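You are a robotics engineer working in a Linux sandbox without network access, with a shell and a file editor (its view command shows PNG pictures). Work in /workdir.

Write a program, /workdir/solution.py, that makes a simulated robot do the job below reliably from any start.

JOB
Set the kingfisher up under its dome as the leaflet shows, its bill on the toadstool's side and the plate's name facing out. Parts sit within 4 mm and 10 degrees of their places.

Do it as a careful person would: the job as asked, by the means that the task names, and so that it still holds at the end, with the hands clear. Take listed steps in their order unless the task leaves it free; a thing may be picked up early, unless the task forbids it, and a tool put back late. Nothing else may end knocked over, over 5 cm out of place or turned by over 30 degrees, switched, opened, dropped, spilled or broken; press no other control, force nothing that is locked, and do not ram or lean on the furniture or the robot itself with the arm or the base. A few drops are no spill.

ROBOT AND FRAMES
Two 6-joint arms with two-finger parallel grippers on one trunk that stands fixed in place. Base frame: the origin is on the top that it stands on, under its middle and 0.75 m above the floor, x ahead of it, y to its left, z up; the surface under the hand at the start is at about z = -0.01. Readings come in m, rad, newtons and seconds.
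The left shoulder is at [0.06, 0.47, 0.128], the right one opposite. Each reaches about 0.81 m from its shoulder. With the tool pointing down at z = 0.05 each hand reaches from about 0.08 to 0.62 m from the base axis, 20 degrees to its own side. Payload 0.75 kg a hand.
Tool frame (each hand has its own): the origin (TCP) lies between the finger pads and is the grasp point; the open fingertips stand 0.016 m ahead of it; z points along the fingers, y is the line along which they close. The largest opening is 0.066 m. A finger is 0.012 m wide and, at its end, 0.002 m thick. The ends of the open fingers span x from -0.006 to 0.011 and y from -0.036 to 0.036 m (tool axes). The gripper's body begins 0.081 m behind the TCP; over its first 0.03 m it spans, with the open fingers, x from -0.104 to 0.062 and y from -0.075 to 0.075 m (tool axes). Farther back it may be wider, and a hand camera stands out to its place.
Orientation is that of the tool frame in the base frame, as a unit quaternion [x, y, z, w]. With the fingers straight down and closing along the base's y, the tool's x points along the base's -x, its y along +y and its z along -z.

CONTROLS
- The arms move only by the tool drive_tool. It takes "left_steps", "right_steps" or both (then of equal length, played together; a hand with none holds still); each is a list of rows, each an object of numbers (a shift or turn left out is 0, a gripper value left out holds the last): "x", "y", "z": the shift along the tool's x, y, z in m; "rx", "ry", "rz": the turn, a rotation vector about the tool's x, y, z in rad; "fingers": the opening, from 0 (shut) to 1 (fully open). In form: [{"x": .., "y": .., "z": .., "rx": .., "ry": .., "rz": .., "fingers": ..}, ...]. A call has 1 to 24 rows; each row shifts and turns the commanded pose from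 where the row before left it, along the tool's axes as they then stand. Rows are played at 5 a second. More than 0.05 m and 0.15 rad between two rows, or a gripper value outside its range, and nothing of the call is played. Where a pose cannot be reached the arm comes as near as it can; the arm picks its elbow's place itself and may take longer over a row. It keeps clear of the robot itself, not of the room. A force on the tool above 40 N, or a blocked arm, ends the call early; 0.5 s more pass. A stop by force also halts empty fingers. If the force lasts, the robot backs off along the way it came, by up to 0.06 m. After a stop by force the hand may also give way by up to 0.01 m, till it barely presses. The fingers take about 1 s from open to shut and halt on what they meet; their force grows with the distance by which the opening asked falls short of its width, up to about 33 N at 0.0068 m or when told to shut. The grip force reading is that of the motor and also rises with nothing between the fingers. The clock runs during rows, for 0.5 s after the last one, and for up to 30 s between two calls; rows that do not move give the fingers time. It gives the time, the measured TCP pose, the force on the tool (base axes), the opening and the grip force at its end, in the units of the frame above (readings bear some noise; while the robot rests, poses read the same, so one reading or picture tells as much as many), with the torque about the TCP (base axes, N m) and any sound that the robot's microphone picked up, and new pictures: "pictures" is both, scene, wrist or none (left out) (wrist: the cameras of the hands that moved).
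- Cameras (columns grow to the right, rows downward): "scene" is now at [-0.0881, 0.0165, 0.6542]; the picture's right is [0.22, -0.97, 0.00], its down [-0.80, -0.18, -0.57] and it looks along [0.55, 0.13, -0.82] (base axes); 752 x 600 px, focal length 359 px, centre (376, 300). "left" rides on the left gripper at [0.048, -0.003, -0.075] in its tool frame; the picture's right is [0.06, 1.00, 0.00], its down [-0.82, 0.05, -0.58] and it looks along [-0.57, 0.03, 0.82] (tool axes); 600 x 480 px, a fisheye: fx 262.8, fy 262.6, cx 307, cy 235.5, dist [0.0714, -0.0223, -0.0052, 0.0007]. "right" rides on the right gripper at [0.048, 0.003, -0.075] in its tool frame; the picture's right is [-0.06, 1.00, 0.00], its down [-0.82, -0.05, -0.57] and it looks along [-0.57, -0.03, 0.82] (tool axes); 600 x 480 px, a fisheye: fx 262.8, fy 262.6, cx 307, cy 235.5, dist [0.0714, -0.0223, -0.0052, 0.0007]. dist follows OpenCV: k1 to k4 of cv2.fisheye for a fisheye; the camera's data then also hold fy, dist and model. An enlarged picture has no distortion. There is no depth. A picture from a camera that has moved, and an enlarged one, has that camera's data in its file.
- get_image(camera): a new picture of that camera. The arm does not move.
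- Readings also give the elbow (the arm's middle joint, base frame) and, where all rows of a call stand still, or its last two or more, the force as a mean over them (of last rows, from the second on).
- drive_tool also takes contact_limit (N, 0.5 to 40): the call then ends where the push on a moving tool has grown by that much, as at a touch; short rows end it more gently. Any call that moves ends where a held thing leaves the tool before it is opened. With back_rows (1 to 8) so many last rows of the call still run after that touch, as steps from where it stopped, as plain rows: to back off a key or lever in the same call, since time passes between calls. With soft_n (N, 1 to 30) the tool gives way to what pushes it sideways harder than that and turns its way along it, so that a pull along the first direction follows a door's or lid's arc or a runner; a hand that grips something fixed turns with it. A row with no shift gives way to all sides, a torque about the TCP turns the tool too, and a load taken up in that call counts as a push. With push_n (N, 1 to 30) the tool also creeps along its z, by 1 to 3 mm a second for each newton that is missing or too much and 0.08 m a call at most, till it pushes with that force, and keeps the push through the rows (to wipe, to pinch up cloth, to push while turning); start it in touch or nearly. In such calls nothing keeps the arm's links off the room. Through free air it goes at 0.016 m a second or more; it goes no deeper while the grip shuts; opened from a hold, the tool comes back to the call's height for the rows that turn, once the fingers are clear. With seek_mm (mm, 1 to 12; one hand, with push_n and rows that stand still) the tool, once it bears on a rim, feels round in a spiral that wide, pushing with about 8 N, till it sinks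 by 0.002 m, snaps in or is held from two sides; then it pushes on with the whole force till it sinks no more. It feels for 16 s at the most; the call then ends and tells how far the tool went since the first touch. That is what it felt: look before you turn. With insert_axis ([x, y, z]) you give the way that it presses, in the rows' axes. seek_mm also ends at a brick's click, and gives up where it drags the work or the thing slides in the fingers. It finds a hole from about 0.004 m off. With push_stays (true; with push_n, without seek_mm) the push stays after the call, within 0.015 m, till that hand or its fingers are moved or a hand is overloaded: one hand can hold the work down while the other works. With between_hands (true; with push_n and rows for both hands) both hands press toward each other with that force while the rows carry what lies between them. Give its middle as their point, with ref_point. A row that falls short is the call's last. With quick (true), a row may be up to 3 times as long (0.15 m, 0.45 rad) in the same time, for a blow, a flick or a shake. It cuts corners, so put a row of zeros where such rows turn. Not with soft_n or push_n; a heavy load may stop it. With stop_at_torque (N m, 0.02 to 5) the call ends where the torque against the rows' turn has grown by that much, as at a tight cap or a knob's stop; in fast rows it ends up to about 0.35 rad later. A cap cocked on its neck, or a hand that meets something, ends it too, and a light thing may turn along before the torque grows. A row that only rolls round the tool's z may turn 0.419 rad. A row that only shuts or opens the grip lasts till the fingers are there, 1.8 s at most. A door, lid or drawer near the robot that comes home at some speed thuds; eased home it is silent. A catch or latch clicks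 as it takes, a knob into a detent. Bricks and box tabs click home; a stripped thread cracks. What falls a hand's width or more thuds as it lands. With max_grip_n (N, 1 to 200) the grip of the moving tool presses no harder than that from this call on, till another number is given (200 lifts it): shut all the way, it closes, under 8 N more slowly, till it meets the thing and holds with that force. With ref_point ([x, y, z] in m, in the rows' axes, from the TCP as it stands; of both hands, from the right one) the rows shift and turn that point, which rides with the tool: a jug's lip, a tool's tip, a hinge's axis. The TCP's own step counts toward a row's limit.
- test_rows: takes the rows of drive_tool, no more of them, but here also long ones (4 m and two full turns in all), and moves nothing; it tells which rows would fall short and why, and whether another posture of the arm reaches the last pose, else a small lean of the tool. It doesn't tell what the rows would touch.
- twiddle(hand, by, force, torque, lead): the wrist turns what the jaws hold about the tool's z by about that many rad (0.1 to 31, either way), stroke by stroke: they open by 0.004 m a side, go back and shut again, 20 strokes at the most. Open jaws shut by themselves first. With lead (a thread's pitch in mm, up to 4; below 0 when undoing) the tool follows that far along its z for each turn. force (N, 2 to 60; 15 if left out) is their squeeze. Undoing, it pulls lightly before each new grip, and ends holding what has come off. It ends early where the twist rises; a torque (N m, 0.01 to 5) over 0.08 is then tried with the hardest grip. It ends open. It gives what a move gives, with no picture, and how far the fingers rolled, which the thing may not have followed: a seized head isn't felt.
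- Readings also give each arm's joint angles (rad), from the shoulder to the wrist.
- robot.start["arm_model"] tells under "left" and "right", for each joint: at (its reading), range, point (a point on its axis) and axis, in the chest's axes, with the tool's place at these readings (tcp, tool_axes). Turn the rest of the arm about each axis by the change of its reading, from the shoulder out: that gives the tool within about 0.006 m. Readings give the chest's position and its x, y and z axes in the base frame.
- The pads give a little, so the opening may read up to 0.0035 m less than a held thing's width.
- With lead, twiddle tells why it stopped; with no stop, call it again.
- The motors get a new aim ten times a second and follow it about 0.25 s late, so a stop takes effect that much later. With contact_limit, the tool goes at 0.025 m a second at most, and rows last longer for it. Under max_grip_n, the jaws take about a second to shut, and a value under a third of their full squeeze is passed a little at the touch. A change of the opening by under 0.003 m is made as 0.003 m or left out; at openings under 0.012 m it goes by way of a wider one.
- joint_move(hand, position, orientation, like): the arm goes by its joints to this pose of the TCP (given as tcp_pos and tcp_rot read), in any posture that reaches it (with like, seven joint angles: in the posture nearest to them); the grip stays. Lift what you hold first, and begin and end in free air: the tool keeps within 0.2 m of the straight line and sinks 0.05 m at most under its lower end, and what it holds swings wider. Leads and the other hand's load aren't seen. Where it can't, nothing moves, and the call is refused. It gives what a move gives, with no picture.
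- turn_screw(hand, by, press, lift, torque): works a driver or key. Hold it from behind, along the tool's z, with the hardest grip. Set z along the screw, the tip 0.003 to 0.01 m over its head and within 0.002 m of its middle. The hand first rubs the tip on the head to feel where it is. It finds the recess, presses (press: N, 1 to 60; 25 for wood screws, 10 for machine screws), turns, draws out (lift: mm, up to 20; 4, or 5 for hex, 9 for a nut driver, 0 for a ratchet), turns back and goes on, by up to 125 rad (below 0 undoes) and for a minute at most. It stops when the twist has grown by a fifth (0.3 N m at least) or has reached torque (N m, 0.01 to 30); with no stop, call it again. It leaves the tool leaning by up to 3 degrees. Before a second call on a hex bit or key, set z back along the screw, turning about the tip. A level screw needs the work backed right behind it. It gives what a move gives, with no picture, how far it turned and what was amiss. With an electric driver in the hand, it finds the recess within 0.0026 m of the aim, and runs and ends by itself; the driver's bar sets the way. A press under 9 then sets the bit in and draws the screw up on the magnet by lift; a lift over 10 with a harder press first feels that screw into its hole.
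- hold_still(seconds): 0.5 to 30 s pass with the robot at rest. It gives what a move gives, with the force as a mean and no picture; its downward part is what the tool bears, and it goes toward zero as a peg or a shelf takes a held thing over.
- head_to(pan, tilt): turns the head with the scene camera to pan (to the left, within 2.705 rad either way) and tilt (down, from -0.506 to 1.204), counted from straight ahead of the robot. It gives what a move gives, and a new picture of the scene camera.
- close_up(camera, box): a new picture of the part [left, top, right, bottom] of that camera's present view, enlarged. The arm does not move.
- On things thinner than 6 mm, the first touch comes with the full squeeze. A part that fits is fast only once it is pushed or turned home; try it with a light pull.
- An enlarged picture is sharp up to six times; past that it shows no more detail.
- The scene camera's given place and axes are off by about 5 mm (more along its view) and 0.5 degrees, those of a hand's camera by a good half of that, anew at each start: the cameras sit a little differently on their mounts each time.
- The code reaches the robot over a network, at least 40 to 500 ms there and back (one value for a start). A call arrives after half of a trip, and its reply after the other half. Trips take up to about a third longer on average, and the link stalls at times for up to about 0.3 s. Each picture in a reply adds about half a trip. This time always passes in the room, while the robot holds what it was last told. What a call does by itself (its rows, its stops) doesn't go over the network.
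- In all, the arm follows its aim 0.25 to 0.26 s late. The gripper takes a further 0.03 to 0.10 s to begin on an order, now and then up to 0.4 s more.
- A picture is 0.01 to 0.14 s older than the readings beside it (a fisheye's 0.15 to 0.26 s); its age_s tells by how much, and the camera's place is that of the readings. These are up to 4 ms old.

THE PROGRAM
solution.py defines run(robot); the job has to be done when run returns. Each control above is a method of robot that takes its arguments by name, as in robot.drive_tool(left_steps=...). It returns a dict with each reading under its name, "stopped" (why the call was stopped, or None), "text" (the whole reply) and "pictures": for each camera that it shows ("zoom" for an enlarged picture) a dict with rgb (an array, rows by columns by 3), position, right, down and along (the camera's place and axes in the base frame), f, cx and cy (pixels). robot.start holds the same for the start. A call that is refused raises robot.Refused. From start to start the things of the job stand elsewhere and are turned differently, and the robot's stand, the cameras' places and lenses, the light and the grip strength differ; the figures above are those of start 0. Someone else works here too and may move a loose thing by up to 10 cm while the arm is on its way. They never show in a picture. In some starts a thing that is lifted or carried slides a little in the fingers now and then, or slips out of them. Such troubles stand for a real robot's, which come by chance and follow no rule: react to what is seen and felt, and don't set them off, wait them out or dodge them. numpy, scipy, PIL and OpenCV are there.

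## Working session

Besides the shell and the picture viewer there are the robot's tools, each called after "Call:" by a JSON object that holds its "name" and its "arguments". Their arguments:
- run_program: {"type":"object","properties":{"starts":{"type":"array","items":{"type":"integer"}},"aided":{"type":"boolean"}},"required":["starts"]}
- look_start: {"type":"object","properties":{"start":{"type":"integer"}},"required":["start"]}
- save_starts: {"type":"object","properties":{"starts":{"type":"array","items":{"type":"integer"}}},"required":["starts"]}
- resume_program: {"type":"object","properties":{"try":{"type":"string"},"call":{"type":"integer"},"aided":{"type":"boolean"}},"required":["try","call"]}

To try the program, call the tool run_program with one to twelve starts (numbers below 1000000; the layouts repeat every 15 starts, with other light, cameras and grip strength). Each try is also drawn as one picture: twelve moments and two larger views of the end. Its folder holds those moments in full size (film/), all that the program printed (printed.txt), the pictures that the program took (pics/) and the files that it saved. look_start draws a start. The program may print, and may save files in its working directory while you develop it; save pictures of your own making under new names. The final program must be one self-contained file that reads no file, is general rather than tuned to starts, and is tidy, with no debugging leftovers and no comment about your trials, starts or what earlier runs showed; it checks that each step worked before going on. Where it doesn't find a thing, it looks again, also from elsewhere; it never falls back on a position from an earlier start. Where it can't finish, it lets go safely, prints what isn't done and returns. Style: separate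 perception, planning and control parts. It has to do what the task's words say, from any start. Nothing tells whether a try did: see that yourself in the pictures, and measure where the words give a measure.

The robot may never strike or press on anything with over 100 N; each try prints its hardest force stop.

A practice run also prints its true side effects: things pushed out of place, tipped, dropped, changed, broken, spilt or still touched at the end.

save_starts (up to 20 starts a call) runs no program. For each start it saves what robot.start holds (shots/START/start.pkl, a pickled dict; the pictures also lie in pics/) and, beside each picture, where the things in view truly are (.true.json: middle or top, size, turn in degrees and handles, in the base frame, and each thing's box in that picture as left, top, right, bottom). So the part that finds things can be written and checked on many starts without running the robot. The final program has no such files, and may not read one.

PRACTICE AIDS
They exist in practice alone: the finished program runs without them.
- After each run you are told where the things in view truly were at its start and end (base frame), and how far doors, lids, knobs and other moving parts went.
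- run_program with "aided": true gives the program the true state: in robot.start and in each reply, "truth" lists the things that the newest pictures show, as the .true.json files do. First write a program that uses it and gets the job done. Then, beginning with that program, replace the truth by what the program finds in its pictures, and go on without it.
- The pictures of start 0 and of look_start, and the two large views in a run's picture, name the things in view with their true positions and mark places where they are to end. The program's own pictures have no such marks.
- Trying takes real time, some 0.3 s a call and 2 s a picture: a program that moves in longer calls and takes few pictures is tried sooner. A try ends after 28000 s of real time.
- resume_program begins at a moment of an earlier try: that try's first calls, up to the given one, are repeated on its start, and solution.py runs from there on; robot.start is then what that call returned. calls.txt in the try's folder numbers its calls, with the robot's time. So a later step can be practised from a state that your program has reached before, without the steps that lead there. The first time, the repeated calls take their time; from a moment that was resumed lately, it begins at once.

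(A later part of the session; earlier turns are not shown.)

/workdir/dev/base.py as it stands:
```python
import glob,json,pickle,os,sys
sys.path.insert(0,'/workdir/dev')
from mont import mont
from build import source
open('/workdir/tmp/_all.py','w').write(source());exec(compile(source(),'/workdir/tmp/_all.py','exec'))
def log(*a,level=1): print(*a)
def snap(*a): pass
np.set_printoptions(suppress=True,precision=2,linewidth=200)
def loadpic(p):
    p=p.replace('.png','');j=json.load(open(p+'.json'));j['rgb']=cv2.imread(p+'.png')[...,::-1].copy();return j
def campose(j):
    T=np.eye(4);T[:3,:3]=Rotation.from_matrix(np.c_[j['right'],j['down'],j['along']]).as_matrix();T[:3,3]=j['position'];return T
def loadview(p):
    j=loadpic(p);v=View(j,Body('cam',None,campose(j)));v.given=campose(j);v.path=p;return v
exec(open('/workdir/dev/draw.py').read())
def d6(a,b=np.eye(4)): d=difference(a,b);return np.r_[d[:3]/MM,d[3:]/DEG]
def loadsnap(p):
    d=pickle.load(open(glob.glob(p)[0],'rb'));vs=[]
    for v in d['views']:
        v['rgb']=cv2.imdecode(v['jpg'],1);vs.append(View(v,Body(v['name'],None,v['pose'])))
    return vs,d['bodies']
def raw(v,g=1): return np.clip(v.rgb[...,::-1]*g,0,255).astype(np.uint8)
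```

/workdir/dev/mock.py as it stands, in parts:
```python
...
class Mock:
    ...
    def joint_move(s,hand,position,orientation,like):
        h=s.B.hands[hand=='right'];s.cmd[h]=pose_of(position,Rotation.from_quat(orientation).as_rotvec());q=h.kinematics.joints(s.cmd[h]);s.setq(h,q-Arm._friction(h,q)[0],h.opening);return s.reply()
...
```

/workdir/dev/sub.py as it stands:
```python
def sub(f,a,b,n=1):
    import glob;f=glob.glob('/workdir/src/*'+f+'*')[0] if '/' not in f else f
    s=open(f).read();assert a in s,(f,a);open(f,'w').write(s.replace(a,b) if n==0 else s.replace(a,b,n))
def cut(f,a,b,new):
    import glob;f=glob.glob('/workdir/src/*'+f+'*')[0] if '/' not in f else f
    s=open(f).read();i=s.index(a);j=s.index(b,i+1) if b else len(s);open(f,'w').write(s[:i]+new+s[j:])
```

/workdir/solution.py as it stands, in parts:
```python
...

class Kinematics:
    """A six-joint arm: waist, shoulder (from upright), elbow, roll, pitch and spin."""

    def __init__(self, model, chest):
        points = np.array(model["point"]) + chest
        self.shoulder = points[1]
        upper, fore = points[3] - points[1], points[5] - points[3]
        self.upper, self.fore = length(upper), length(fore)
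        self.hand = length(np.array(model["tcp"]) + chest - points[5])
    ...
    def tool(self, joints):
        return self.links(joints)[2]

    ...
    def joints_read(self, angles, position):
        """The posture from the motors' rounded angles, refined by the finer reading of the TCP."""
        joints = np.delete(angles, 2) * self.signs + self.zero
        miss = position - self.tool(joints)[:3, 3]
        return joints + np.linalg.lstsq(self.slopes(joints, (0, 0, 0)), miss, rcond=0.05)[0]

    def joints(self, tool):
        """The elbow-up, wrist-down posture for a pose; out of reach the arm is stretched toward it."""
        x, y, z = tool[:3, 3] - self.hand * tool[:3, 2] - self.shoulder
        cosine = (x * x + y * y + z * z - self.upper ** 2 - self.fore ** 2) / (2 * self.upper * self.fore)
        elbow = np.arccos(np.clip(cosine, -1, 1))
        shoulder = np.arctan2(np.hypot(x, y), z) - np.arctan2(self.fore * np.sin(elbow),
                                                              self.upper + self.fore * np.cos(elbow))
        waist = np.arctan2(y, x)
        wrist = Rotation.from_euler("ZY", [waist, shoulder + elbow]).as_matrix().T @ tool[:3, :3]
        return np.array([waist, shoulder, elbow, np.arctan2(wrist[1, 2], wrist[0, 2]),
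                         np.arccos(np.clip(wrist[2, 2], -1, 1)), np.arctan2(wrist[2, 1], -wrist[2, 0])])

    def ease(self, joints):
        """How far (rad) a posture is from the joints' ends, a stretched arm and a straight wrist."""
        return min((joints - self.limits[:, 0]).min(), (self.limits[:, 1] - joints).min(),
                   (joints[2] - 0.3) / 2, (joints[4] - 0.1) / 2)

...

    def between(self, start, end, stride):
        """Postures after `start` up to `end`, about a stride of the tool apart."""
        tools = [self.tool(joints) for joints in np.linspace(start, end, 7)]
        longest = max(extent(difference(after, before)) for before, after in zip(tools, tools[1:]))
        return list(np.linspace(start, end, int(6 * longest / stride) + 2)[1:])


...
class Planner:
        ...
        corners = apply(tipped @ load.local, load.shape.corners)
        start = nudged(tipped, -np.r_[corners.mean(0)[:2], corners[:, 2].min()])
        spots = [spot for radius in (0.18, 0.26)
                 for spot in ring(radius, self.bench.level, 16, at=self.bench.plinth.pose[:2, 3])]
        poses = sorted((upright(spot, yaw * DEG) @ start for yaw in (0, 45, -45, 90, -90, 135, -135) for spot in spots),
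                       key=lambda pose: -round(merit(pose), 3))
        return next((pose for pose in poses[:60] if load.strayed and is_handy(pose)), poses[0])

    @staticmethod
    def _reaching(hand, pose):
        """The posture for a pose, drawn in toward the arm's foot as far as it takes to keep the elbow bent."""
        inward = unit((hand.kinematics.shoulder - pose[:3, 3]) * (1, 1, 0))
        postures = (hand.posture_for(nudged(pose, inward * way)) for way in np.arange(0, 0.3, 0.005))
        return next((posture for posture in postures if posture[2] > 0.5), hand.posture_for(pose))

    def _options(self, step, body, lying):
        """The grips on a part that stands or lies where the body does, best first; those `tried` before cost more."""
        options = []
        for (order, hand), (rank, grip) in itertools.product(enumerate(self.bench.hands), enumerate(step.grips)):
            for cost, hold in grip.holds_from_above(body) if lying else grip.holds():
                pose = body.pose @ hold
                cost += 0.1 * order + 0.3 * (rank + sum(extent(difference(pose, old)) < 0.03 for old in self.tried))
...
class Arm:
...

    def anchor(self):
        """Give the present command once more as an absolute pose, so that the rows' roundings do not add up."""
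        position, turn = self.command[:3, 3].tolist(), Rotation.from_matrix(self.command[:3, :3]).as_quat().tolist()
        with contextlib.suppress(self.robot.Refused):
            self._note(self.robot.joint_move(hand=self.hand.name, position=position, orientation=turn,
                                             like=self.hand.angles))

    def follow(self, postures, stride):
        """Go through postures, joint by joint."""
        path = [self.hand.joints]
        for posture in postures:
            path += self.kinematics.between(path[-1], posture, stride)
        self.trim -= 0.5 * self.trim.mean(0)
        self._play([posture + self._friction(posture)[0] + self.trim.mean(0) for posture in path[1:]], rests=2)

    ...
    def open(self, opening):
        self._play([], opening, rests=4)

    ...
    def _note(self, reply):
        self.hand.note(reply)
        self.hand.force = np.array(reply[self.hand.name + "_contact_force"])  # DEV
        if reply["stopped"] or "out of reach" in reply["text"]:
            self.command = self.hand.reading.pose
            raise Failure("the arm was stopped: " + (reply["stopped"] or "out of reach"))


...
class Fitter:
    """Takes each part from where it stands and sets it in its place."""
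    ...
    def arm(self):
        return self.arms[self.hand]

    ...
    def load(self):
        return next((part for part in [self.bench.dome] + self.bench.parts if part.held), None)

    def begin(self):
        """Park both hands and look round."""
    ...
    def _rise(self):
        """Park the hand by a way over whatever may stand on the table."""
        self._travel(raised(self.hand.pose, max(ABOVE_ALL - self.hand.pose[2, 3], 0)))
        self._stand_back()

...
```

```bash
cd /workdir; cat > tmp/t92.py <<'E'
import pickle,sys,numpy as np,glob
sys.path.insert(0,'.')
import solution as S
np.set_printoptions(precision=3,suppress=True,linewidth=170)
for n in (90,104,114,120,124,127,1001,1007,1014,1020,1027,1029,1033,113,158):
    f=f'shots/{n}/start.pkl'
    try: st=pickle.load(open(f,'rb'))
    except Exception as e: print(e); continue
    for h in ('right',):
        k=S.Kinematics(st['arm_model'][h],np.array(st['chest position']))
        j=k.joints_read(st[h+'_joint angles'],np.array(st[h+'_tcp_pos']))
        print(n,st[h+'_tcp_pos'],st[h+'_joint angles'],j,round(k.ease(j),3))
E
python3 tmp/t92.py; cat dev/mock.py | head -150; dev/ev 037 | cut -c1-160 | head -40
```

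```text
90 [0.2909, 0.0088, 0.2015] [1.122, 0.922, 0.0, 0.168, 0.0, 2.098, 1.121] [ 1.122  1.09   0.027 -0.     2.072  1.121] -0.137
104 [0.2903, 0.0008, 0.2254] [1.115, 0.813, 0.0, 0.293, 0.002, 2.051, 1.114] [1.115 1.01  0.097 0.002 2.05  1.114] -0.102
114 [0.2902, 0.0008, 0.223] [1.115, 0.792, 0.0, 0.346, 0.002, 2.023, 1.114] [1.115 0.987 0.149 0.002 2.022 1.114] -0.076
120 [0.2898, 0.0043, 0.2212] [1.119, 0.845, 0.0, 0.246, 0.0, 2.065, 1.119] [1.119 1.041 0.051 0.    2.066 1.119] -0.124
124 [0.2898, 0.0063, 0.2183] [1.121, 0.846, 0.0, 0.255, 0.0, 2.053, 1.119] [1.122 1.042 0.06  0.    2.054 1.119] -0.12
127 [0.2903, 0.0039, 0.2256] [1.119, 0.82, 0.0, 0.281, 0.002, 2.044, 1.117] [1.118 1.016 0.084 0.002 2.043 1.117] -0.108
1001 [0.2899, 0.0023, 0.2227] [1.117, 0.777, 0.0, 0.374, 0.002, 1.998, 1.115] [1.117 0.973 0.179 0.002 1.998 1.115] -0.061
1007 [0.2901, 0.0006, 0.2191] [1.115, 0.759, 0.0, 0.419, 0.0, 1.979, 1.114] [1.116 0.956 0.224 0.    1.979 1.114] -0.038
1014 [0.2901, 0.0027, 0.2171] [1.117, 0.777, 0.0, 0.394, 0.002, 1.986, 1.115] [1.117 0.973 0.199 0.002 1.987 1.115] -0.05
1020 [0.2899, 0.0028, 0.2234] [1.119, 0.827, 0.0, 0.272, 0.0, 2.056, 1.117] [ 1.118  1.024  0.076 -0.     2.056  1.117] -0.112
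1027 [0.2904, 0.0001, 0.2189] [1.115, 0.745, 0.0, 0.449, 0.002, 1.962, 1.114] [1.115 0.941 0.253 0.002 1.961 1.114] -0.024
1029 [0.2902, 0.002, 0.2163] [1.117, 0.759, 0.0, 0.431, 0.002, 1.969, 1.114] [1.116 0.956 0.235 0.002 1.968 1.114] -0.033
1033 [0.2901, 0.0027, 0.2184] [1.117, 0.784, 0.0, 0.379, 0.002, 1.995, 1.115] [1.117 0.979 0.183 0.002 1.996 1.115] -0.058
113 [0.2898, -0.4123, 0.2024] [0.248, -0.728, 0.0, 2.339, -0.002, 1.051, 0.246] [ 0.247 -0.532  2.143 -0.002  1.051  0.246] 0.475
158 [0.2928, -0.4115, 0.3241] [0.248, -0.661, 0.0, 1.895, -0.002, 1.417, 0.246] [ 0.248 -0.465  1.699 -0.002  1.417  0.246] 0.659
"""Offline stand-in for the robot: renders the program's own models. usage: mock.py layout [event...]
events: move:NAME:call:dx:dy   drop:NAME:nthcall[:yaw]   slide:NAME:nthcall:mm   jam:NAME"""
import sys,time;sys.path.insert(0,'/workdir/dev')
import base
from base import *
def rgb_of(c):
    if c is None: return np.array([35.,33,28])
    b,r,bl=np.mean(COLOURS[c],1)
    if c=='hole': b=2.6
    if c=='finger': b=3.6
    if c=='ebony': b=3.85
    if c=='brass': b,bl=4.6,-1.2
    if c=='wood': bl=-.5
    g=b-(r+bl)/3;return np.clip(np.exp([g+r,g,g+bl])-10,0,255)
def resting_poses(p):
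    E=dict(plate=[(0,90),(180,90)],bird=[(0,83),(180,83)],toadstool=[(0,76)],bulrush=[(0,89)],stump=[(k*360/14+360/28,94) for k in range(7)])[p.name]
    R=[pose_of(turn=(b*DEG,0,0))@pose_of(turn=UP*a*DEG) for a,b in E]
    return [raised(r,-apply(r,p.shape.corners)[:,2].min()) for r in R]
class Mock:
    class Refused(Exception): pass
    def __init__(s,n,events):
        s.start=pickle.load(open(f'/workdir/shots/{n}/start.pkl','rb'));s.n=0;s.ev=[e.split(':') for e in events];s.rng=np.random.default_rng(n)
        for p in s.start['pictures'].values(): p['real']=p['rgb']
        T={t['name']:t for k in (n%15,n%15+15,n%15+30) for f in glob.glob(f'/workdir/shots/{k}/pics/*.true.json') for t in json.load(open(f))['things']}
        B=s.B=Bench(s);v=View(s.start['pictures']['scene'],B.scene,B.scene.gains)
        P=lambda k,z:upright((*T[k]['centre'][:2],z),T[k]['yaw']*DEG)
        B.plinth.pose=P('mossy plinth',.02) if 'mossy plinth' in T else upright((*TopView(v,.015).matches(plinth_pattern,.095,[0])[0][:2,3],.02),(-130 if n==8 else -90)*DEG)
        B.blocks[0].pose=P('groundwork block',.014);B.blocks[1].pose=P('bird block',.014);B.dome.pose=P('knobbed dome',-.01)
        B.leaflet.pose=TopView(v,-.01).matches(leaflet_pattern,.27,np.arange(0,360,4)*DEG)[0]
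        for p in s.start['pictures'].values(): p['rgb']=np.zeros_like(p['rgb'])
        s.steps=leaflet_steps(B);s.cmd={h:h.reading.pose for h in B.hands};s.cams={c.name:c for c in [B.scene]+[h.camera for h in B.hands]};s.head0=B.scene.pose;s.since=0
        for h in B.hands: h.local=pose_of(s.rng.normal(0,.005,3),s.rng.normal(0,.015,3))
    def setq(s,h,q,opening):
        a=np.insert((q-h.kinematics.zero)*h.kinematics.signs,2,0);h.note({h.name+'_joint angles':a,h.name+'_tcp_pos':h.kinematics.tool(q)[:3,3],h.name+'_opening':opening})
    def reply(s,stopped=None,**k):
        s.n+=1
        for e in s.ev:
            if e[0]=='move' and int(e[2])==s.n:
                b=next(b for b in s.B.things() if b.name.startswith(e[1]));b.pose=nudged(b.pose,(float(e[3])*MM,float(e[4])*MM,0));print('** moved',b.name)
        r=dict(stopped=stopped,text='',t=0,**k)
        for h in s.B.hands: r.update({h.name+'_joint angles':h.angles,h.name+'_tcp_pos':h.reading.pose[:3,3],h.name+'_opening':h.opening,h.name+'_contact_force':[0,0,0]})
        return r
    def fall(s,p,yaw=None):
        for host,home in list(p.homes.items())+[(t.host,t.seat) for t in s.steps if t.part.name==p.name]:
            if host is None: continue
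            off=inverse(host.pose@home)@p.pose
            if length(off[:2,3])<3*MM and off[2,3]<12*MM and lean_of(off)<.2: p.rides_on,p.local=host,home@upright((0,0,0),np.pi*round(yaw_of(off)/np.pi));return
        p.ride_on(None)
        if p in s.B.blocks or p is s.B.dome: p.pose=upright((*p.pose[:2,3],.014 if p is not s.B.dome else -.01),yaw_of(p.pose));return
        rests=resting_poses(p)
        at=np.r_[p.pose[:2,3],-.01];on=length((at-s.B.plinth.pose[:3,3])[:2])<.05;at[2]+=.03*on
        p.pose=upright(at,s.rng.uniform(0,6.28) if yaw is None else float(yaw)*DEG)@rests[s.rng.integers(len(rests))]
        for k in range(3000):
            if min(gap(Body('',p.shape,raised(p.pose,.002)),o) for o in s.B.things() if o is not p)>(.001 if on else .012): break
            p.local=p.local.copy();p.local[:2,3]=at[:2]+s.rng.normal(0,min(.005+k*.0005,.02 if on else 1),2)
        print('** lies',p.name,d6(p.pose))
    def drive_tool(s,left_steps=None,right_steps=None,**k):
        h=s.B.hands[right_steps is not None];rows=left_steps or right_steps;assert 0<len(rows)<=24
        held=[p for p in s.B.things() if p.rides_on is h]
        for r in rows:
            m=[r.get(a,0) for a in 'x y z rx ry rz'.split()]
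            if length(m[:3])>.05 or length(m[3:])>.15: raise s.Refused('row too long')
        if any(e[0]=='drop' and p.name.startswith(e[1]) and int(e[2])==s.since+1 for e in s.ev for p in held): rows=rows[:int(os.environ.get('ROW',24))]
        for r in rows:
            m=[r.get(a,0) for a in 'x y z rx ry rz'.split()];s.cmd[h]=s.cmd[h]@pose_of(m[:3],m[3:]);mid,half=Arm._friction(h,h.joints);c=h.kinematics.joints(s.cmd[h])-mid
            o=h.opening
            if 'fingers' in r:
                o=r['fingers']*FULL_OPENING
                if o==0:
                    pad=apply(h.pose,PAD)
                    for p in s.B.blocks+[s.B.dome]+s.B.parts:
                        line=apply(inverse(p.pose)@h.pose,grid([-.002,0,.0025,.005,.007],span(.033,.0002),[0,.005,.009,.0125,.0155]).reshape(-1,3));ins=np.any([x.distance(line)<0 for x in p.shape.solids],0)
                        if ins.any():
                            y=apply(inverse(h.pose)@p.pose,line[ins])[:,1];o=np.ptp(y)-.0007;p.pose=nudged(p.pose,-h.pose[:3,1]*(y.max()+y.min())/2);p.ride_on(h);s.since*=p in held;break
                elif held: s.fall(held.pop())
            s.setq(h,np.clip(h.joints,c-half,c+half),o)
        for p in held:
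            s.since+=1
            for e in s.ev:
                if e[0]=='jam' and p.name.startswith(e[1]) and length((p.pose-s.B.plinth.pose)[:3,3])<.08 and p.pose[2,3]<.034: return s.reply('force')
                if e[0] in('drop','slide') and p.name.startswith(e[1]) and int(e[2])==s.since:
                    s.ev.remove(e);print('**',e)
                    if e[0]=='slide': p.pose=raised(p.pose,-float(e[3])*MM);break
                    s.fall(p,*e[3:]);s.setq(h,h.joints,0.);return s.reply('the held thing left the tool')
        return s.reply()
    def joint_move(s,hand,position,orientation,like):
        h=s.B.hands[hand=='right'];s.cmd[h]=pose_of(position,Rotation.from_quat(orientation).as_rotvec());q=h.kinematics.joints(s.cmd[h]);s.setq(h,q-Arm._friction(h,q)[0],h.opening);return s.reply()
    def test_rows(s,**k): return s.reply()
    def render(s,cam,f,cx,cy,w,h):
        im=np.empty((h,w,3),np.uint8);im[:]=TABLE_RGB;v=View(dict(rgb=im[:2,:2],f=f,cx=cx,cy=cy),cam);eye=cam.pose[:3,3];items=[]
        def poly(pts): return np.clip(v.project(pts)*16,-3e5,3e5).astype(np.int32)
        for b in s.B.things()+s.B.robot_bodies():
            if b is cam.rides_on or (cam.rides_on and b.name in('upper arm','forearm')): continue
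            low=b in(s.B.plinth,*s.B.blocks);T=b.pose;stands=b.rides_on is not None and b in s.B.parts and not b.held
            for i,x in enumerate(b.shape.solids+b.shape.holes):
                if stands and x.corners[:,2].max()<.0005: continue
                P=apply(T,x.corners)
                if apply(inverse(cam.pose),P)[:,2].min()<.003: continue
                d=length(P.mean(0)-eye)-.02*isinstance(x,Hole)
                items.append((10-.1*i if low else d,b,x,P))
        for _,b,x,P in sorted(items,key=lambda t:-t[0]):
            hull=cv2.convexHull(poly(P));c=x.colour or('cap' if b.name=='toadstool' else None)
            if isinstance(x,GlassRim): cv2.polylines(im,[poly(P)],True,(135,150,125),max(1,int(.0025*f/length(P[0]-eye))-1),cv2.LINE_AA,4)
            elif b.shape.clear: o=im.copy();cv2.fillConvexPoly(o,hull,(200,215,200),cv2.LINE_AA,4);im=cv2.addWeighted(im,.88,o,.12,0)
            else:
                cv2.fillConvexPoly(im,hull,rgb_of(c).tolist(),cv2.LINE_AA,4)
                if b.name=='plate' and apply(inverse(b.pose),eye)[1]<0:
                    for u in np.arange(-15,15,2.): cv2.fillConvexPoly(im,poly(apply(b.pose,np.array([(u,-1.5,7),(u+.8,-1.5,7),(u+.8,-1.5,12),(u,-1.5,12)])*MM)),(50,35,15),cv2.LINE_AA,4)
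                if b in s.B.blocks: cv2.fillConvexPoly(im,cv2.convexHull(poly(P[x.corners[:,2]>-.001])),(rgb_of(c)*1.4).tolist(),cv2.LINE_AA,4)
        T=cam.pose;return dict(rgb=im+s.rng.normal(0,1.5,im.shape).astype(np.float32).clip(0),f=f,cx=cx,cy=cy,position=T[:3,3],right=T[:3,0],down=T[:3,1],along=T[:3,2])
    def get_image(s,camera):
        c=s.cams[camera];L=c.lens;return s.reply(pictures={camera:s.render(c,L['f'],L['cx'],L['cy'],*c.size)})
    def head_to(s,pan,tilt):
        p0,t0=s.start['head pan, tilt'];s.B.scene.pose=nudged(s.head0@pose_of(turn=(t0-tilt,0,0)),turn=UP*(pan-p0));return s.get_image('scene')
    def close_up(s,camera,box):
        c=s.cams[camera];L=c.lens;u=(grid(np.linspace(box[0],box[2],3),np.linspace(box[1],box[3],3)).reshape(-1,2)-(L['cx'],L['cy']))/L['f']
        if camera!='scene': u=unit(u)*np.tan(np.minimum(length(u)*.96,1.05))[:,None];u=u[1::2]
        lo,hi=u.min(0),u.max(0);f=min(c.size/(hi-lo));w,h=((hi-lo)*f).astype(int)
        return s.reply(pictures={'zoom':s.render(c,f,*(-lo*f),w,h)})
if __name__=='__main__':
    import shutil;d=f'/workdir/runs/m{os.environ.get("M",0)}_mock';shutil.rmtree(d,ignore_errors=True);os.makedirs(d);os.chdir(d)
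    exec(open('/workdir/dev/devlog.py').read(),base.__dict__)
    base.SEEN=.25;m=Mock(int(sys.argv[1]),sys.argv[2:]);t0=time.time();only=os.environ.get('ONLY')
    if only:
        full=base.leaflet_steps;first,last=int(only[0]),int(only[-1])
        def part_of(B):
            S=full(B)
            for t in S[:first]: t.part.stand_on(t.host,t.seat)
            return S[first:last+1]
        part_of(m.B);base.leaflet_steps=part_of
    base.run(base.Spy(m));print([int(t.part.rides_on is t.host) for t in m.steps],m.n,'calls',round(time.time()-t0),'s');sys.stdout.flush();os.system('/workdir/dev/sm '+os.path.basename(d))
76:
89:
90:|(2:insistin) (3:insistin) (5:insistin) (6:insistin)
91:
92:
93:
95:
96:
97:
98:|130 toadst l12 #0.10 t20 lvllvlvvvvv+
99:
```

```bash
cd /workdir; cat dev/sub.py; grep -n "\.angles" src/*.py dev/*.py | cut -c1-160; cat > tmp/e1.py <<'E'
import sys;sys.path.insert(0,'dev')
from sub import *
E

```

```text
def sub(f,a,b,n=1):
    import glob;f=glob.glob('/workdir/src/*'+f+'*')[0] if '/' not in f else f
    s=open(f).read();assert a in s,(f,a);open(f,'w').write(s.replace(a,b) if n==0 else s.replace(a,b,n))
def cut(f,a,b,new):
    import glob;f=glob.glob('/workdir/src/*'+f+'*')[0] if '/' not in f else f
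    s=open(f).read();i=s.index(a);j=s.index(b,i+1) if b else len(s);open(f,'w').write(s[:i]+new+s[j:])
src/40_eyes.py:67:        self.angles, self.joints, self.opening = [], np.zeros(6), 0.0
src/40_eyes.py:73:        self.angles = list(readings[self.name + "_joint angles"])
src/40_eyes.py:74:        self.joints = self.kinematics.joints_read(self.angles, readings[self.name + "_tcp_pos"])
src/60_arm.py:33:                                             like=self.hand.angles))
dev/exp5.py:5:        arm._play([q0+np.array(d)/1000 for d in dq],rests=rests,**k);rec.append((tag,np.array(dq[-1]) if dq else rec[-1][1],(hand.joints-q0)*1000,
dev/mock.py:41:        for h in s.B.hands: r.update({h.name+'_joint angles':h.angles,h.name+'_tcp_pos':h.reading.pose[:3,3],h.name+'_opening':h.opening,h.name+'
```

```bash
cd /workdir; cat > tmp/e1.py <<'E'
import sys;sys.path.insert(0,'dev')
from sub import *
sub('40_','self.angles, self.joints, self.opening = [], np.zeros(6), 0.0','self.joints, self.opening = np.zeros(6), 0.0')
sub('40_','''        self.angles = list(readings[self.name + "_joint angles"])
        self.joints = self.kinematics.joints_read(self.angles, readings[self.name + "_tcp_pos"])
''','''        self.joints = self.kinematics.joints_read(readings[self.name + "_joint angles"],
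                                                  readings[self.name + "_tcp_pos"])
''')
sub('50_','''    def joints(self, tool):''','''    def angles(self, joints):
        """The motors' angles in a posture."""
        return np.insert((joints - self.zero) * self.signs, 2, 0)

    def joints(self, tool):''')
sub('50_','''    def between(self''','''    @staticmethod
    def bent(joints):
        """The posture with its elbow bent at least a little, and the tool turned as it was."""
        return joints + max(LEAST_BEND - joints[2], 0) * np.array([0, -0.5, 1, 0, -0.5, 0])

    def between(self''')
sub('50_','''class Kinematics:''','''LEAST_BEND = 0.5


class Kinematics:''')
sub('55_','if posture[2] > 0.5)','if posture[2] > LEAST_BEND)')
cut('60_','    def anchor(self):','    def follow(','''    def anchor(self):
        """Give the command once more by the joints: rows add up their roundings, and cannot bend a stretched elbow."""
        posture = self.kinematics.bent(self.kinematics.joints(self.command))
        pose = self.kinematics.tool(posture)
        with contextlib.suppress(self.robot.Refused):
            reply = self.robot.joint_move(hand=self.hand.name, position=pose[:3, 3].tolist(),
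                                          orientation=Rotation.from_matrix(pose[:3, :3]).as_quat().tolist(),
                                          like=self.kinematics.angles(posture).tolist())
            self.command = pose
            self._note(reply)

''')
sub('70_','''        """Park the hand by a way over whatever may stand on the table."""
''','''        """Park the hand by a way over whatever may stand on the table."""
        self.arm.anchor()
''')
sub('/workdir/dev/mock.py',"h.name+'_joint angles':h.angles","h.name+'_joint angles':h.kinematics.angles(h.joints)")
E
python3 tmp/e1.py; cat > dev/exp8.py <<'E'
def run(robot):
    fitter = Fitter(robot)
    print([h.joints.round(2) for h in fitter.bench.hands])
    fitter.begin()
    print("begun", [h.joints.round(2) for h in fitter.bench.hands])
E
cat dev/build.py; python3 dev/build.py dev/exp8.py; tail -30 solution.py
```

```text
import glob,re,sys
def source(dev=True):
    s=''.join(open(f).read() for f in sorted(glob.glob('/workdir/src/*.py')))
    s=re.sub(r'\{\{\w+=([-\d.]+)\}\}',r'\1',s)
    if not dev: return ''.join(l for l in s.splitlines(True) if not l.rstrip().endswith('# DEV')).rstrip()+'\n'
    return s+'\n'+open('/workdir/dev/draw.py').read()+open('/workdir/dev/devlog.py').read()
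if __name__=='__main__':
    a=sys.argv[1:]
    if a==['final']: s=source(False)
    else: s=source()+''.join(open(f).read() for f in a)+'\n_run=run\ndef run(robot): _run(Spy(robot))\n'
    open('/workdir/solution.py','w').write(s);compile(s,'solution.py','exec')
    print(('' if level == 1 else '~') + f'[{_ST["n"]} {_ST["t"]:.0f}s]', *[f'{x:.2f}' if isinstance(x, float) else x for x in a], file=_LOG, flush=True)
_ST = dict(n=0, t=0.0, snap=0, truth=None)
class Spy:
    def __init__(s, robot): s._r = robot; s.start = robot.start; s.Refused = robot.Refused
    def __getattr__(s, name):
        def f(**k):
            _ST['n'] += 1
            r = getattr(s._r, name)(**k)
            _ST['t'] = r.get('t', _ST['t'])
            if r.get('truth'): _ST['truth'] = r['truth']
            extra = {a: b for a, b in r.items() if not a.startswith(('left_', 'right_', 'chest', 'head', 'left joints', 'right joints')) and a not in ('text', 't', 'pictures', 'truth', 'taken') and 'times;' not in a and b is not None}
            if extra: log('REPLY', name, extra)
            return r
        return f
def snap(tag, views, traces, bodies=()):
    _os.makedirs('snap', exist_ok=True)
    n = f'snap/{_ST["n"]:04d}_{tag.replace(" ", "_")}'
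    ims = [draw(v, traces) for v in views]
    cv2.imwrite(n + '.jpg', np.hstack([cv2.resize(i, (int(i.shape[1] * 600 / i.shape[0]), 600)) for i in ims]), [1, 88])
    _pk.dump(dict(views=[dict(jpg=cv2.imencode('.jpg', np.clip(v.rgb, 0, 255).astype(np.uint8), [1, 97, cv2.IMWRITE_JPEG_SAMPLING_FACTOR, cv2.IMWRITE_JPEG_SAMPLING_FACTOR_444])[1], f=v.f, cx=v.centre[0] + .5, cy=v.centre[1] + .5, pose=v.camera.pose, name=v.camera.name) for v in views],
                  bodies=[(b.name, b.pose) for b in bodies]), open(n + '.pkl', 'wb'))
def d6(a, b=np.eye(4)): d = difference(a, b); return np.r_[d[:3] / MM, d[3:] / DEG]
def run(robot):
    fitter = Fitter(robot)
    print([h.joints.round(2) for h in fitter.bench.hands])
    fitter.begin()
    print("begun", [h.joints.round(2) for h in fitter.bench.hands])

_run=run
def run(robot): _run(Spy(robot))
```

Call:
{"name": "run_program", "arguments": {"starts": [90,120,124,1020,1001,1007,1014,1027,1029,1033,1013,1000]}}

```text
start 90: the program ran to its end; ended at 27 s after 18 calls; force stops 0; side effects: none; picture: runs/042_start90/film.png
truly, at the start (base frame, m): stump middle [0.17, 0.345, 0.024], turned -101.0 degrees; bulrush middle [0.326, 0.369, 0.058], turned -109.0 degrees; bulrush middle [0.306, 0.312, 0.058], turned -109.0 degrees; toadstool middle [0.287, 0.255, 0.025], turned -109.0 degrees; wired kingfisher middle [0.159, 0.287, 0.043], turned -101.0 degrees; kingfisher plate middle [0.142, 0.197, 0.02], turned -101.0 degrees; knobbed dome middle [0.246, -0.123, 0.086], turned -120.0 degrees; mossy plinth middle [0.335, 0.099, 0.006], turned -94.0 degrees; groundwork block middle [0.306, 0.312, 0.003], turned -109.0 degrees; bird block middle [0.156, 0.271, 0.003], turned -101.0 degrees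; kingfisher leaflet middle [0.595, 0.097, 0.124], turned -84.0 degrees
truly, at the end (base frame, m): stump middle [0.17, 0.345, 0.024], turned -101.0 degrees; bulrush middle [0.326, 0.369, 0.058], turned -109.0 degrees; bulrush middle [0.306, 0.312, 0.058], turned -109.0 degrees; toadstool middle [0.287, 0.255, 0.025], turned -109.0 degrees; wired kingfisher middle [0.159, 0.287, 0.043], turned -101.0 degrees; kingfisher plate middle [0.142, 0.197, 0.02], turned -101.0 degrees; knobbed dome middle [0.276, -0.212, 0.086], turned -120.0 degrees; groundwork block middle [0.306, 0.312, 0.003], turned -109.0 degrees; bird block middle [0.156, 0.271, 0.003], turned -101.0 degrees
[array([-0.5, -0. ,  1.4, -0. ,  1.8, -0.5]), array([ 1.1,  1.1,  0. , -0. ,  2.1,  1.1])]
begun [array([ 0.3,  0.1,  1.2, -0. ,  2.1, -0. ]), array([ 0. ,  0.1,  1.2, -0. ,  2. ,  0. ])]

start 120: the program ran to its end; ended at 24 s after 16 calls; force stops 0; side effects: none; picture: runs/042_start120/film.png
truly, at the start (base frame, m): stump middle [0.17, 0.345, 0.027], turned -101.0 degrees; bulrush middle [0.326, 0.369, 0.062], turned -109.0 degrees; bulrush middle [0.306, 0.312, 0.062], turned -109.0 degrees; toadstool middle [0.287, 0.255, 0.028], turned -109.0 degrees; wired kingfisher middle [0.159, 0.287, 0.046], turned -101.0 degrees; kingfisher plate middle [0.142, 0.197, 0.023], turned -101.0 degrees; knobbed dome middle [0.246, -0.123, 0.089], turned -120.0 degrees; mossy plinth middle [0.335, 0.099, 0.01], turned -94.0 degrees; groundwork block middle [0.306, 0.312, 0.007], turned -109.0 degrees; kingfisher leaflet middle [0.595, 0.097, 0.127], turned -84.0 degrees; bird block middle [0.156, 0.271, 0.007], turned -101.0 degrees
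truly, at the end (base frame, m): stump middle [0.17, 0.345, 0.027], turned -101.0 degrees; bulrush middle [0.326, 0.369, 0.062], turned -109.0 degrees; bulrush middle [0.306, 0.312, 0.062], turned -109.0 degrees; toadstool middle [0.287, 0.255, 0.028], turned -109.0 degrees; wired kingfisher middle [0.159, 0.287, 0.046], turned -101.0 degrees; kingfisher plate middle [0.142, 0.197, 0.023], turned -101.0 degrees; knobbed dome middle [0.246, -0.123, 0.089], turned -120.0 degrees; groundwork block middle [0.306, 0.312, 0.007], turned -109.0 degrees; bird block middle [0.156, 0.271, 0.007], turned -101.0 degrees
[array([ 0.1, -0.1,  1.5, -0. ,  1.8,  0.1]), array([1.1, 1. , 0.1, 0. , 2.1, 1.1])]
begun [array([ 0.3,  0.1,  1.2, -0. ,  2.1,  0. ]), array([ 0.1,  0.1,  1.2, -0. ,  2.1,  0. ])]

start 124: the program ran to its end; ended at 24 s after 16 calls; force stops 0; side effects: none; picture: runs/042_start124/film.png
truly, at the start (base frame, m): stump middle [0.152, 0.361, 0.025], turned -115.0 degrees; bulrush middle [0.357, 0.343, 0.059], turned -111.0 degrees; bulrush middle [0.335, 0.287, 0.059], turned -111.0 degrees; toadstool middle [0.314, 0.231, 0.026], turned -111.0 degrees; wired kingfisher middle [0.126, 0.308, 0.044], turned -115.0 degrees; kingfisher plate middle [0.088, 0.226, 0.021], turned -115.0 degrees; knobbed dome middle [0.254, -0.141, 0.087], turned -66.0 degrees; mossy plinth middle [0.303, 0.068, 0.007], turned -84.0 degrees; groundwork block middle [0.335, 0.287, 0.004], turned -111.0 degrees; kingfisher leaflet middle [0.558, 0.19, 0.125], turned -79.0 degrees; bird block middle [0.12, 0.293, 0.004], turned -115.0 degrees
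truly, at the end (base frame, m): stump middle [0.152, 0.361, 0.025], turned -115.0 degrees; bulrush middle [0.357, 0.343, 0.059], turned -111.0 degrees; bulrush middle [0.335, 0.287, 0.059], turned -111.0 degrees; toadstool middle [0.314, 0.231, 0.026], turned -111.0 degrees; wired kingfisher middle [0.126, 0.308, 0.044], turned -115.0 degrees; kingfisher plate middle [0.088, 0.226, 0.021], turned -115.0 degrees; knobbed dome middle [0.254, -0.141, 0.087], turned -66.0 degrees; groundwork block middle [0.335, 0.287, 0.004], turned -111.0 degrees; bird block middle [0.12, 0.293, 0.004], turned -115.0 degrees
[array([-0. , -0.1,  1.5,  0. ,  1.7, -0. ]), array([1.1, 1. , 0.1, 0. , 2. , 1.1])]
begun [array([ 0.3,  0.1,  1.2,  0. ,  2.1, -0. ]), array([ 0.1,  0.1,  1.2, -0. ,  2.1, -0. ])]

start 1020: the program ran to its end; ended at 23 s after 16 calls; force stops 0; side effects: none; picture: runs/042_start1020/film.png
truly, at the start (base frame, m): stump middle [0.17, 0.345, 0.029], turned -101.0 degrees; bulrush middle [0.326, 0.369, 0.064], turned -109.0 degrees; bulrush middle [0.306, 0.312, 0.064], turned -109.0 degrees; toadstool middle [0.287, 0.255, 0.03], turned -109.0 degrees; wired kingfisher middle [0.159, 0.287, 0.049], turned -101.0 degrees; kingfisher plate middle [0.142, 0.197, 0.025], turned -101.0 degrees; knobbed dome middle [0.246, -0.123, 0.091], turned -120.0 degrees; mossy plinth middle [0.335, 0.099, 0.012], turned -94.0 degrees; groundwork block middle [0.306, 0.312, 0.009], turned -109.0 degrees; kingfisher leaflet middle [0.595, 0.097, 0.129], turned -84.0 degrees; bird block middle [0.156, 0.271, 0.009], turned -101.0 degrees
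truly, at the end (base frame, m): stump middle [0.17, 0.345, 0.029], turned -101.0 degrees; bulrush middle [0.326, 0.369, 0.064], turned -109.0 degrees; bulrush middle [0.306, 0.312, 0.064], turned -109.0 degrees; toadstool middle [0.287, 0.255, 0.03], turned -109.0 degrees; wired kingfisher middle [0.159, 0.287, 0.049], turned -101.0 degrees; kingfisher plate middle [0.142, 0.197, 0.025], turned -101.0 degrees; knobbed dome middle [0.246, -0.123, 0.091], turned -120.0 degrees; groundwork block middle [0.306, 0.312, 0.009], turned -109.0 degrees; bird block middle [0.156, 0.271, 0.009], turned -101.0 degrees
[array([-0.3, -0. ,  1.4, -0. ,  1.8, -0.3]), array([ 1.1,  1. ,  0.1, -0. ,  2.1,  1.1])]
begun [array([0.3, 0.1, 1.2, 0. , 2.1, 0. ]), array([-0. ,  0.1,  1.2, -0. ,  2.1, -0. ])]

start 1001: the program ran to its end; ended at 26 s after 16 calls; force stops 0; side effects: none; picture: runs/042_start1001/film.png
truly, at the start (base frame, m): stump middle [0.205, 0.464, 0.024], turned -82.0 degrees; bulrush middle [0.336, 0.423, 0.059], turned -87.0 degrees; bulrush middle [0.339, 0.363, 0.059], turned -87.0 degrees; toadstool middle [0.341, 0.303, 0.025], turned -87.0 degrees; wired kingfisher middle [0.213, 0.406, 0.044], turned -82.0 degrees; kingfisher plate middle [0.225, 0.315, 0.02], turned -82.0 degrees; knobbed dome middle [0.284, -0.04, 0.086], turned -81.0 degrees; mossy plinth middle [0.284, 0.156, 0.007], turned -84.0 degrees; groundwork block middle [0.339, 0.363, 0.004], turned -87.0 degrees; bird block middle [0.215, 0.39, 0.004], turned -82.0 degrees; kingfisher leaflet middle [0.593, 0.25, 0.124], turned -79.0 degrees
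truly, at the end (base frame, m): stump middle [0.205, 0.464, 0.024], turned -82.0 degrees; bulrush middle [0.336, 0.423, 0.059], turned -87.0 degrees; bulrush middle [0.339, 0.363, 0.059], turned -87.0 degrees; toadstool middle [0.341, 0.303, 0.025], turned -87.0 degrees; wired kingfisher middle [0.213, 0.406, 0.044], turned -82.0 degrees; kingfisher plate middle [0.225, 0.315, 0.02], turned -82.0 degrees; knobbed dome middle [0.283, -0.041, 0.086], turned -81.0 degrees; groundwork block middle [0.339, 0.363, 0.004], turned -87.0 degrees; bird block middle [0.215, 0.39, 0.004], turned -82.0 degrees
[array([-0.1, -0.1,  1.4, -0. ,  1.9, -0.1]), array([1.1, 1. , 0.2, 0. , 2. , 1.1])]
begun [array([0.3, 0.1, 1.2, 0. , 2.1, 0. ]), array([0.3, 0.1, 1.2, 0. , 2.1, 0. ])]

start 1007: the program ran to its end; ended at 23 s after 16 calls; force stops 0; side effects: none; picture: runs/042_start1007/film.png
truly, at the start (base frame, m): stump middle [0.216, 0.459, 0.026], turned -110.0 degrees; bulrush middle [0.382, 0.413, 0.06], turned -91.0 degrees; bulrush middle [0.381, 0.353, 0.06], turned -91.0 degrees; toadstool middle [0.38, 0.293, 0.027], turned -91.0 degrees; wired kingfisher middle [0.196, 0.404, 0.045], turned -110.0 degrees; kingfisher plate middle [0.164, 0.319, 0.022], turned -110.0 degrees; knobbed dome middle [0.259, -0.097, 0.088], turned -64.0 degrees; mossy plinth middle [0.302, 0.146, 0.008], turned -90.0 degrees; groundwork block middle [0.381, 0.353, 0.005], turned -91.0 degrees; bird block middle [0.19, 0.389, 0.005], turned -110.0 degrees; kingfisher leaflet middle [0.539, 0.218, 0.126], turned -89.0 degrees
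truly, at the end (base frame, m): stump middle [0.216, 0.459, 0.026], turned -110.0 degrees; bulrush middle [0.382, 0.413, 0.06], turned -91.0 degrees; bulrush middle [0.381, 0.353, 0.06], turned -91.0 degrees; toadstool middle [0.38, 0.293, 0.027], turned -91.0 degrees; wired kingfisher middle [0.196, 0.404, 0.045], turned -110.0 degrees; kingfisher plate middle [0.164, 0.319, 0.022], turned -110.0 degrees; knobbed dome middle [0.282, -0.184, 0.088], turned -64.0 degrees; groundwork block middle [0.381, 0.353, 0.005], turned -91.0 degrees; bird block middle [0.19, 0.389, 0.005], turned -110.0 degrees
[array([-0.3,  0. ,  1.4,  0. ,  1.8, -0.3]), array([1.1, 1. , 0.2, 0. , 2. , 1.1])]
begun [array([0.3, 0.1, 1.2, 0. , 2.1, 0. ]), array([ 0.8,  0.1,  1.2, -0. ,  2.1,  0. ])]

start 1014: the program ran to its end; ended at 26 s after 16 calls; force stops 0; side effects: none; picture: runs/042_start1014/film.png
truly, at the start (base frame, m): stump middle [0.22, 0.447, 0.023], turned -97.0 degrees; bulrush middle [0.387, 0.37, 0.058], turned -130.0 degrees; bulrush middle [0.348, 0.324, 0.058], turned -130.0 degrees; toadstool middle [0.309, 0.278, 0.024], turned -130.0 degrees; wired kingfisher middle [0.213, 0.388, 0.043], turned -97.0 degrees; kingfisher plate middle [0.203, 0.298, 0.019], turned -97.0 degrees; knobbed dome middle [0.262, -0.104, 0.085], turned -126.0 degrees; mossy plinth middle [0.334, 0.132, 0.006], turned -92.0 degrees; groundwork block middle [0.348, 0.324, 0.003], turned -130.0 degrees; bird block middle [0.212, 0.373, 0.003], turned -97.0 degrees; kingfisher leaflet middle [0.578, 0.139, 0.124], turned -93.0 degrees
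truly, at the end (base frame, m): stump middle [0.22, 0.447, 0.023], turned -97.0 degrees; bulrush middle [0.387, 0.37, 0.058], turned -130.0 degrees; bulrush middle [0.348, 0.324, 0.058], turned -130.0 degrees; toadstool middle [0.309, 0.278, 0.024], turned -130.0 degrees; wired kingfisher middle [0.213, 0.388, 0.043], turned -97.0 degrees; kingfisher plate middle [0.203, 0.298, 0.019], turned -97.0 degrees; knobbed dome middle [0.262, -0.104, 0.085], turned -126.0 degrees; bird block middle [0.212, 0.373, 0.003], turned -97.0 degrees; groundwork block middle [0.348, 0.324, 0.003], turned -130.0 degrees
[array([-0.4, -0.1,  1.6,  0. ,  1.6, -0.4]), array([1.1, 1. , 0.2, 0. , 2. , 1.1])]
begun [array([ 0.3,  0.1,  1.2, -0. ,  2.1, -0. ]), array([ 0.2,  0.1,  1.2,  0. ,  2.1, -0. ])]

start 1027: the program ran to its end; ended at 22 s after 16 calls; force stops 0; side effects: none; picture: runs/042_start1027/film.png
truly, at the start (base frame, m): stump middle [0.112, 0.331, 0.024], turned -82.0 degrees; bulrush middle [0.234, 0.348, 0.059], turned -48.0 degrees; bulrush middle [0.274, 0.303, 0.059], turned -48.0 degrees; toadstool middle [0.314, 0.259, 0.025], turned -48.0 degrees; wired kingfisher middle [0.12, 0.272, 0.044], turned -82.0 degrees; kingfisher plate middle [0.133, 0.182, 0.02], turned -82.0 degrees; knobbed dome middle [0.242, -0.138, 0.086], turned -105.0 degrees; mossy plinth middle [0.318, 0.067, 0.007], turned -87.0 degrees; groundwork block middle [0.274, 0.303, 0.004], turned -48.0 degrees; bird block middle [0.123, 0.256, 0.004], turned -82.0 degrees; kingfisher leaflet middle [0.634, 0.155, 0.124], turned -92.0 degrees
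truly, at the end (base frame, m): stump middle [0.112, 0.331, 0.024], turned -82.0 degrees; bulrush middle [0.234, 0.348, 0.059], turned -48.0 degrees; bulrush middle [0.274, 0.303, 0.059], turned -48.0 degrees; toadstool middle [0.314, 0.259, 0.025], turned -48.0 degrees; wired kingfisher middle [0.12, 0.272, 0.044], turned -82.0 degrees; kingfisher plate middle [0.133, 0.182, 0.02], turned -82.0 degrees; knobbed dome middle [0.242, -0.138, 0.086], turned -105.0 degrees; groundwork block middle [0.274, 0.303, 0.004], turned -48.0 degrees
[array([-0.1,  0. ,  1.4,  0. ,  1.7, -0.1]), array([1.1, 0.9, 0.2, 0. , 2. , 1.1])]
begun [array([ 0.3,  0.1,  1.2,  0. ,  2.1, -0. ]), array([0. , 0.1, 1.2, 0. , 2.1, 0. ])]

start 1029: the program ran to its end; ended at 25 s after 16 calls; force stops 0; side effects: none; picture: runs/042_start1029/film.png
truly, at the start (base frame, m): stump middle [0.22, 0.447, 0.023], turned -97.0 degrees; bulrush middle [0.387, 0.37, 0.057], turned -130.0 degrees; bulrush middle [0.348, 0.324, 0.057], turned -130.0 degrees; toadstool middle [0.309, 0.278, 0.024], turned -130.0 degrees; wired kingfisher middle [0.213, 0.388, 0.042], turned -97.0 degrees; kingfisher plate middle [0.203, 0.298, 0.019], turned -97.0 degrees; knobbed dome middle [0.262, -0.104, 0.085], turned -126.0 degrees; mossy plinth middle [0.334, 0.132, 0.005], turned -92.0 degrees; groundwork block middle [0.348, 0.324, 0.002], turned -130.0 degrees; bird block middle [0.212, 0.373, 0.002], turned -97.0 degrees; kingfisher leaflet middle [0.578, 0.139, 0.123], turned -93.0 degrees
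truly, at the end (base frame, m): stump middle [0.22, 0.447, 0.023], turned -97.0 degrees; bulrush middle [0.387, 0.37, 0.057], turned -130.0 degrees; bulrush middle [0.348, 0.324, 0.057], turned -130.0 degrees; toadstool middle [0.309, 0.278, 0.024], turned -130.0 degrees; wired kingfisher middle [0.213, 0.388, 0.042], turned -97.0 degrees; kingfisher plate middle [0.203, 0.298, 0.019], turned -97.0 degrees; knobbed dome middle [0.262, -0.104, 0.085], turned -126.0 degrees; bird block middle [0.212, 0.373, 0.002], turned -97.0 degrees; groundwork block middle [0.348, 0.324, 0.002], turned -130.0 degrees
[array([-0.3,  0.1,  1.4,  0. ,  1.7, -0.3]), array([1.1, 1. , 0.2, 0. , 2. , 1.1])]
begun [array([ 0.3,  0.1,  1.2, -0. ,  2.1, -0. ]), array([ 0.1,  0.1,  1.2, -0. ,  2.1, -0. ])]

start 1033: the program ran to its end; ended at 23 s after 16 calls; force stops 0; side effects: none; picture: runs/042_start1033/film.png
truly, at the start (base frame, m): stump middle [0.139, 0.291, 0.024], turned -103.0 degrees; bulrush middle [0.319, 0.295, 0.059], turned -53.0 degrees; bulrush middle [0.355, 0.247, 0.059], turned -53.0 degrees; toadstool middle [0.392, 0.199, 0.025], turned -53.0 degrees; wired kingfisher middle [0.126, 0.234, 0.044], turned -103.0 degrees; kingfisher plate middle [0.106, 0.145, 0.02], turned -103.0 degrees; knobbed dome middle [0.236, -0.162, 0.086], turned -79.0 degrees; mossy plinth middle [0.315, 0.031, 0.007], turned -88.0 degrees; groundwork block middle [0.355, 0.247, 0.004], turned -53.0 degrees; bird block middle [0.122, 0.218, 0.004], turned -103.0 degrees; kingfisher leaflet middle [0.599, 0.127, 0.125], turned -76.0 degrees
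truly, at the end (base frame, m): stump middle [0.139, 0.291, 0.024], turned -103.0 degrees; bulrush middle [0.319, 0.295, 0.059], turned -53.0 degrees; bulrush middle [0.355, 0.247, 0.059], turned -53.0 degrees; toadstool middle [0.392, 0.199, 0.025], turned -53.0 degrees; wired kingfisher middle [0.126, 0.234, 0.044], turned -103.0 degrees; kingfisher plate middle [0.106, 0.145, 0.02], turned -103.0 degrees; knobbed dome middle [0.236, -0.162, 0.086], turned -79.0 degrees; groundwork block middle [0.355, 0.247, 0.004], turned -53.0 degrees
[array([-0.5, -0. ,  1.4,  0. ,  1.7, -0.5]), array([1.1, 1. , 0.2, 0. , 2. , 1.1])]
begun [array([0.3, 0.1, 1.2, 0. , 2.1, 0. ]), array([-0.1,  0.1,  1.2,  0. ,  2.1, -0. ])]

start 1013: the program ran to its end; ended at 20 s after 16 calls; force stops 0; side effects: none; picture: runs/042_start1013/film.png
truly, at the start (base frame, m): stump middle [0.17, 0.377, 0.024], turned -134.0 degrees; bulrush middle [0.458, 0.217, 0.058], turned -153.0 degrees; bulrush middle [0.404, 0.19, 0.058], turned -153.0 degrees; toadstool middle [0.351, 0.163, 0.025], turned -153.0 degrees; wired kingfisher middle [0.13, 0.334, 0.043], turned -134.0 degrees; kingfisher plate middle [0.067, 0.269, 0.02], turned -134.0 degrees; knobbed dome middle [0.101, -0.131, 0.086], turned -142.0 degrees; bird block middle [0.119, 0.323, 0.003], turned -134.0 degrees; groundwork block middle [0.404, 0.19, 0.003], turned -153.0 degrees; kingfisher leaflet middle [0.477, -0.065, 0.124], turned -130.0 degrees; mossy plinth middle [0.173, 0.091, 0.006], turned -129.0 degrees
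truly, at the end (base frame, m): stump middle [0.17, 0.377, 0.024], turned -134.0 degrees; bulrush middle [0.458, 0.217, 0.058], turned -153.0 degrees; bulrush middle [0.404, 0.19, 0.058], turned -153.0 degrees; toadstool middle [0.351, 0.163, 0.025], turned -153.0 degrees; wired kingfisher middle [0.13, 0.334, 0.043], turned -134.0 degrees; kingfisher plate middle [0.067, 0.269, 0.02], turned -134.0 degrees; knobbed dome middle [0.101, -0.131, 0.086], turned -142.0 degrees; kingfisher leaflet middle [0.477, -0.065, 0.124], turned -130.0 degrees; bird block middle [0.119, 0.323, 0.003], turned -134.0 degrees
[array([-0.5, -0.1,  1.3,  0. ,  1.9, -0.5]), array([ 0.2, -0.5,  2.1, -0. ,  1.1,  0.2])]
begun [array([ 0.3,  0.1,  1.2, -0. ,  2.1,  0. ]), array([ 0.5,  0.1,  1.2,  0. ,  2.1, -0. ])]

start 1000: the program ran to its end; ended at 21 s after 16 calls; force stops 0; side effects: none; picture: runs/042_start1000/film.png
truly, at the start (base frame, m): stump middle [0.189, 0.361, 0.024], turned -90.0 degrees; bulrush middle [0.375, 0.385, 0.059], turned -124.0 degrees; bulrush middle [0.341, 0.336, 0.059], turned -124.0 degrees; toadstool middle [0.307, 0.286, 0.025], turned -124.0 degrees; wired kingfisher middle [0.189, 0.302, 0.043], turned -90.0 degrees; kingfisher plate middle [0.188, 0.211, 0.02], turned -90.0 degrees; knobbed dome middle [0.285, -0.086, 0.086], turned -78.0 degrees; groundwork block middle [0.341, 0.336, 0.004], turned -124.0 degrees; bird block middle [0.189, 0.286, 0.004], turned -90.0 degrees; mossy plinth middle [0.323, 0.117, 0.007], turned -95.0 degrees; kingfisher leaflet middle [0.578, 0.112, 0.124], turned -101.0 degrees
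truly, at the end (base frame, m): stump middle [0.189, 0.361, 0.024], turned -90.0 degrees; bulrush middle [0.375, 0.385, 0.059], turned -124.0 degrees; bulrush middle [0.341, 0.336, 0.059], turned -124.0 degrees; toadstool middle [0.307, 0.286, 0.025], turned -124.0 degrees; wired kingfisher middle [0.189, 0.302, 0.043], turned -90.0 degrees; kingfisher plate middle [0.188, 0.211, 0.02], turned -90.0 degrees; knobbed dome middle [0.285, -0.086, 0.086], turned -78.0 degrees; groundwork block middle [0.341, 0.336, 0.004], turned -124.0 degrees; bird block middle [0.189, 0.286, 0.004], turned -90.0 degrees
[array([-0.5, -0.1,  1.5, -0. ,  1.8, -0.5]), array([ 0. ,  0.1,  1.5, -0. ,  1.5,  0. ])]
begun [array([0.3, 0.1, 1.2, 0. , 2.1, 0. ]), array([ 0.1,  0.1,  1.2, -0. ,  2.1, -0. ])]
```

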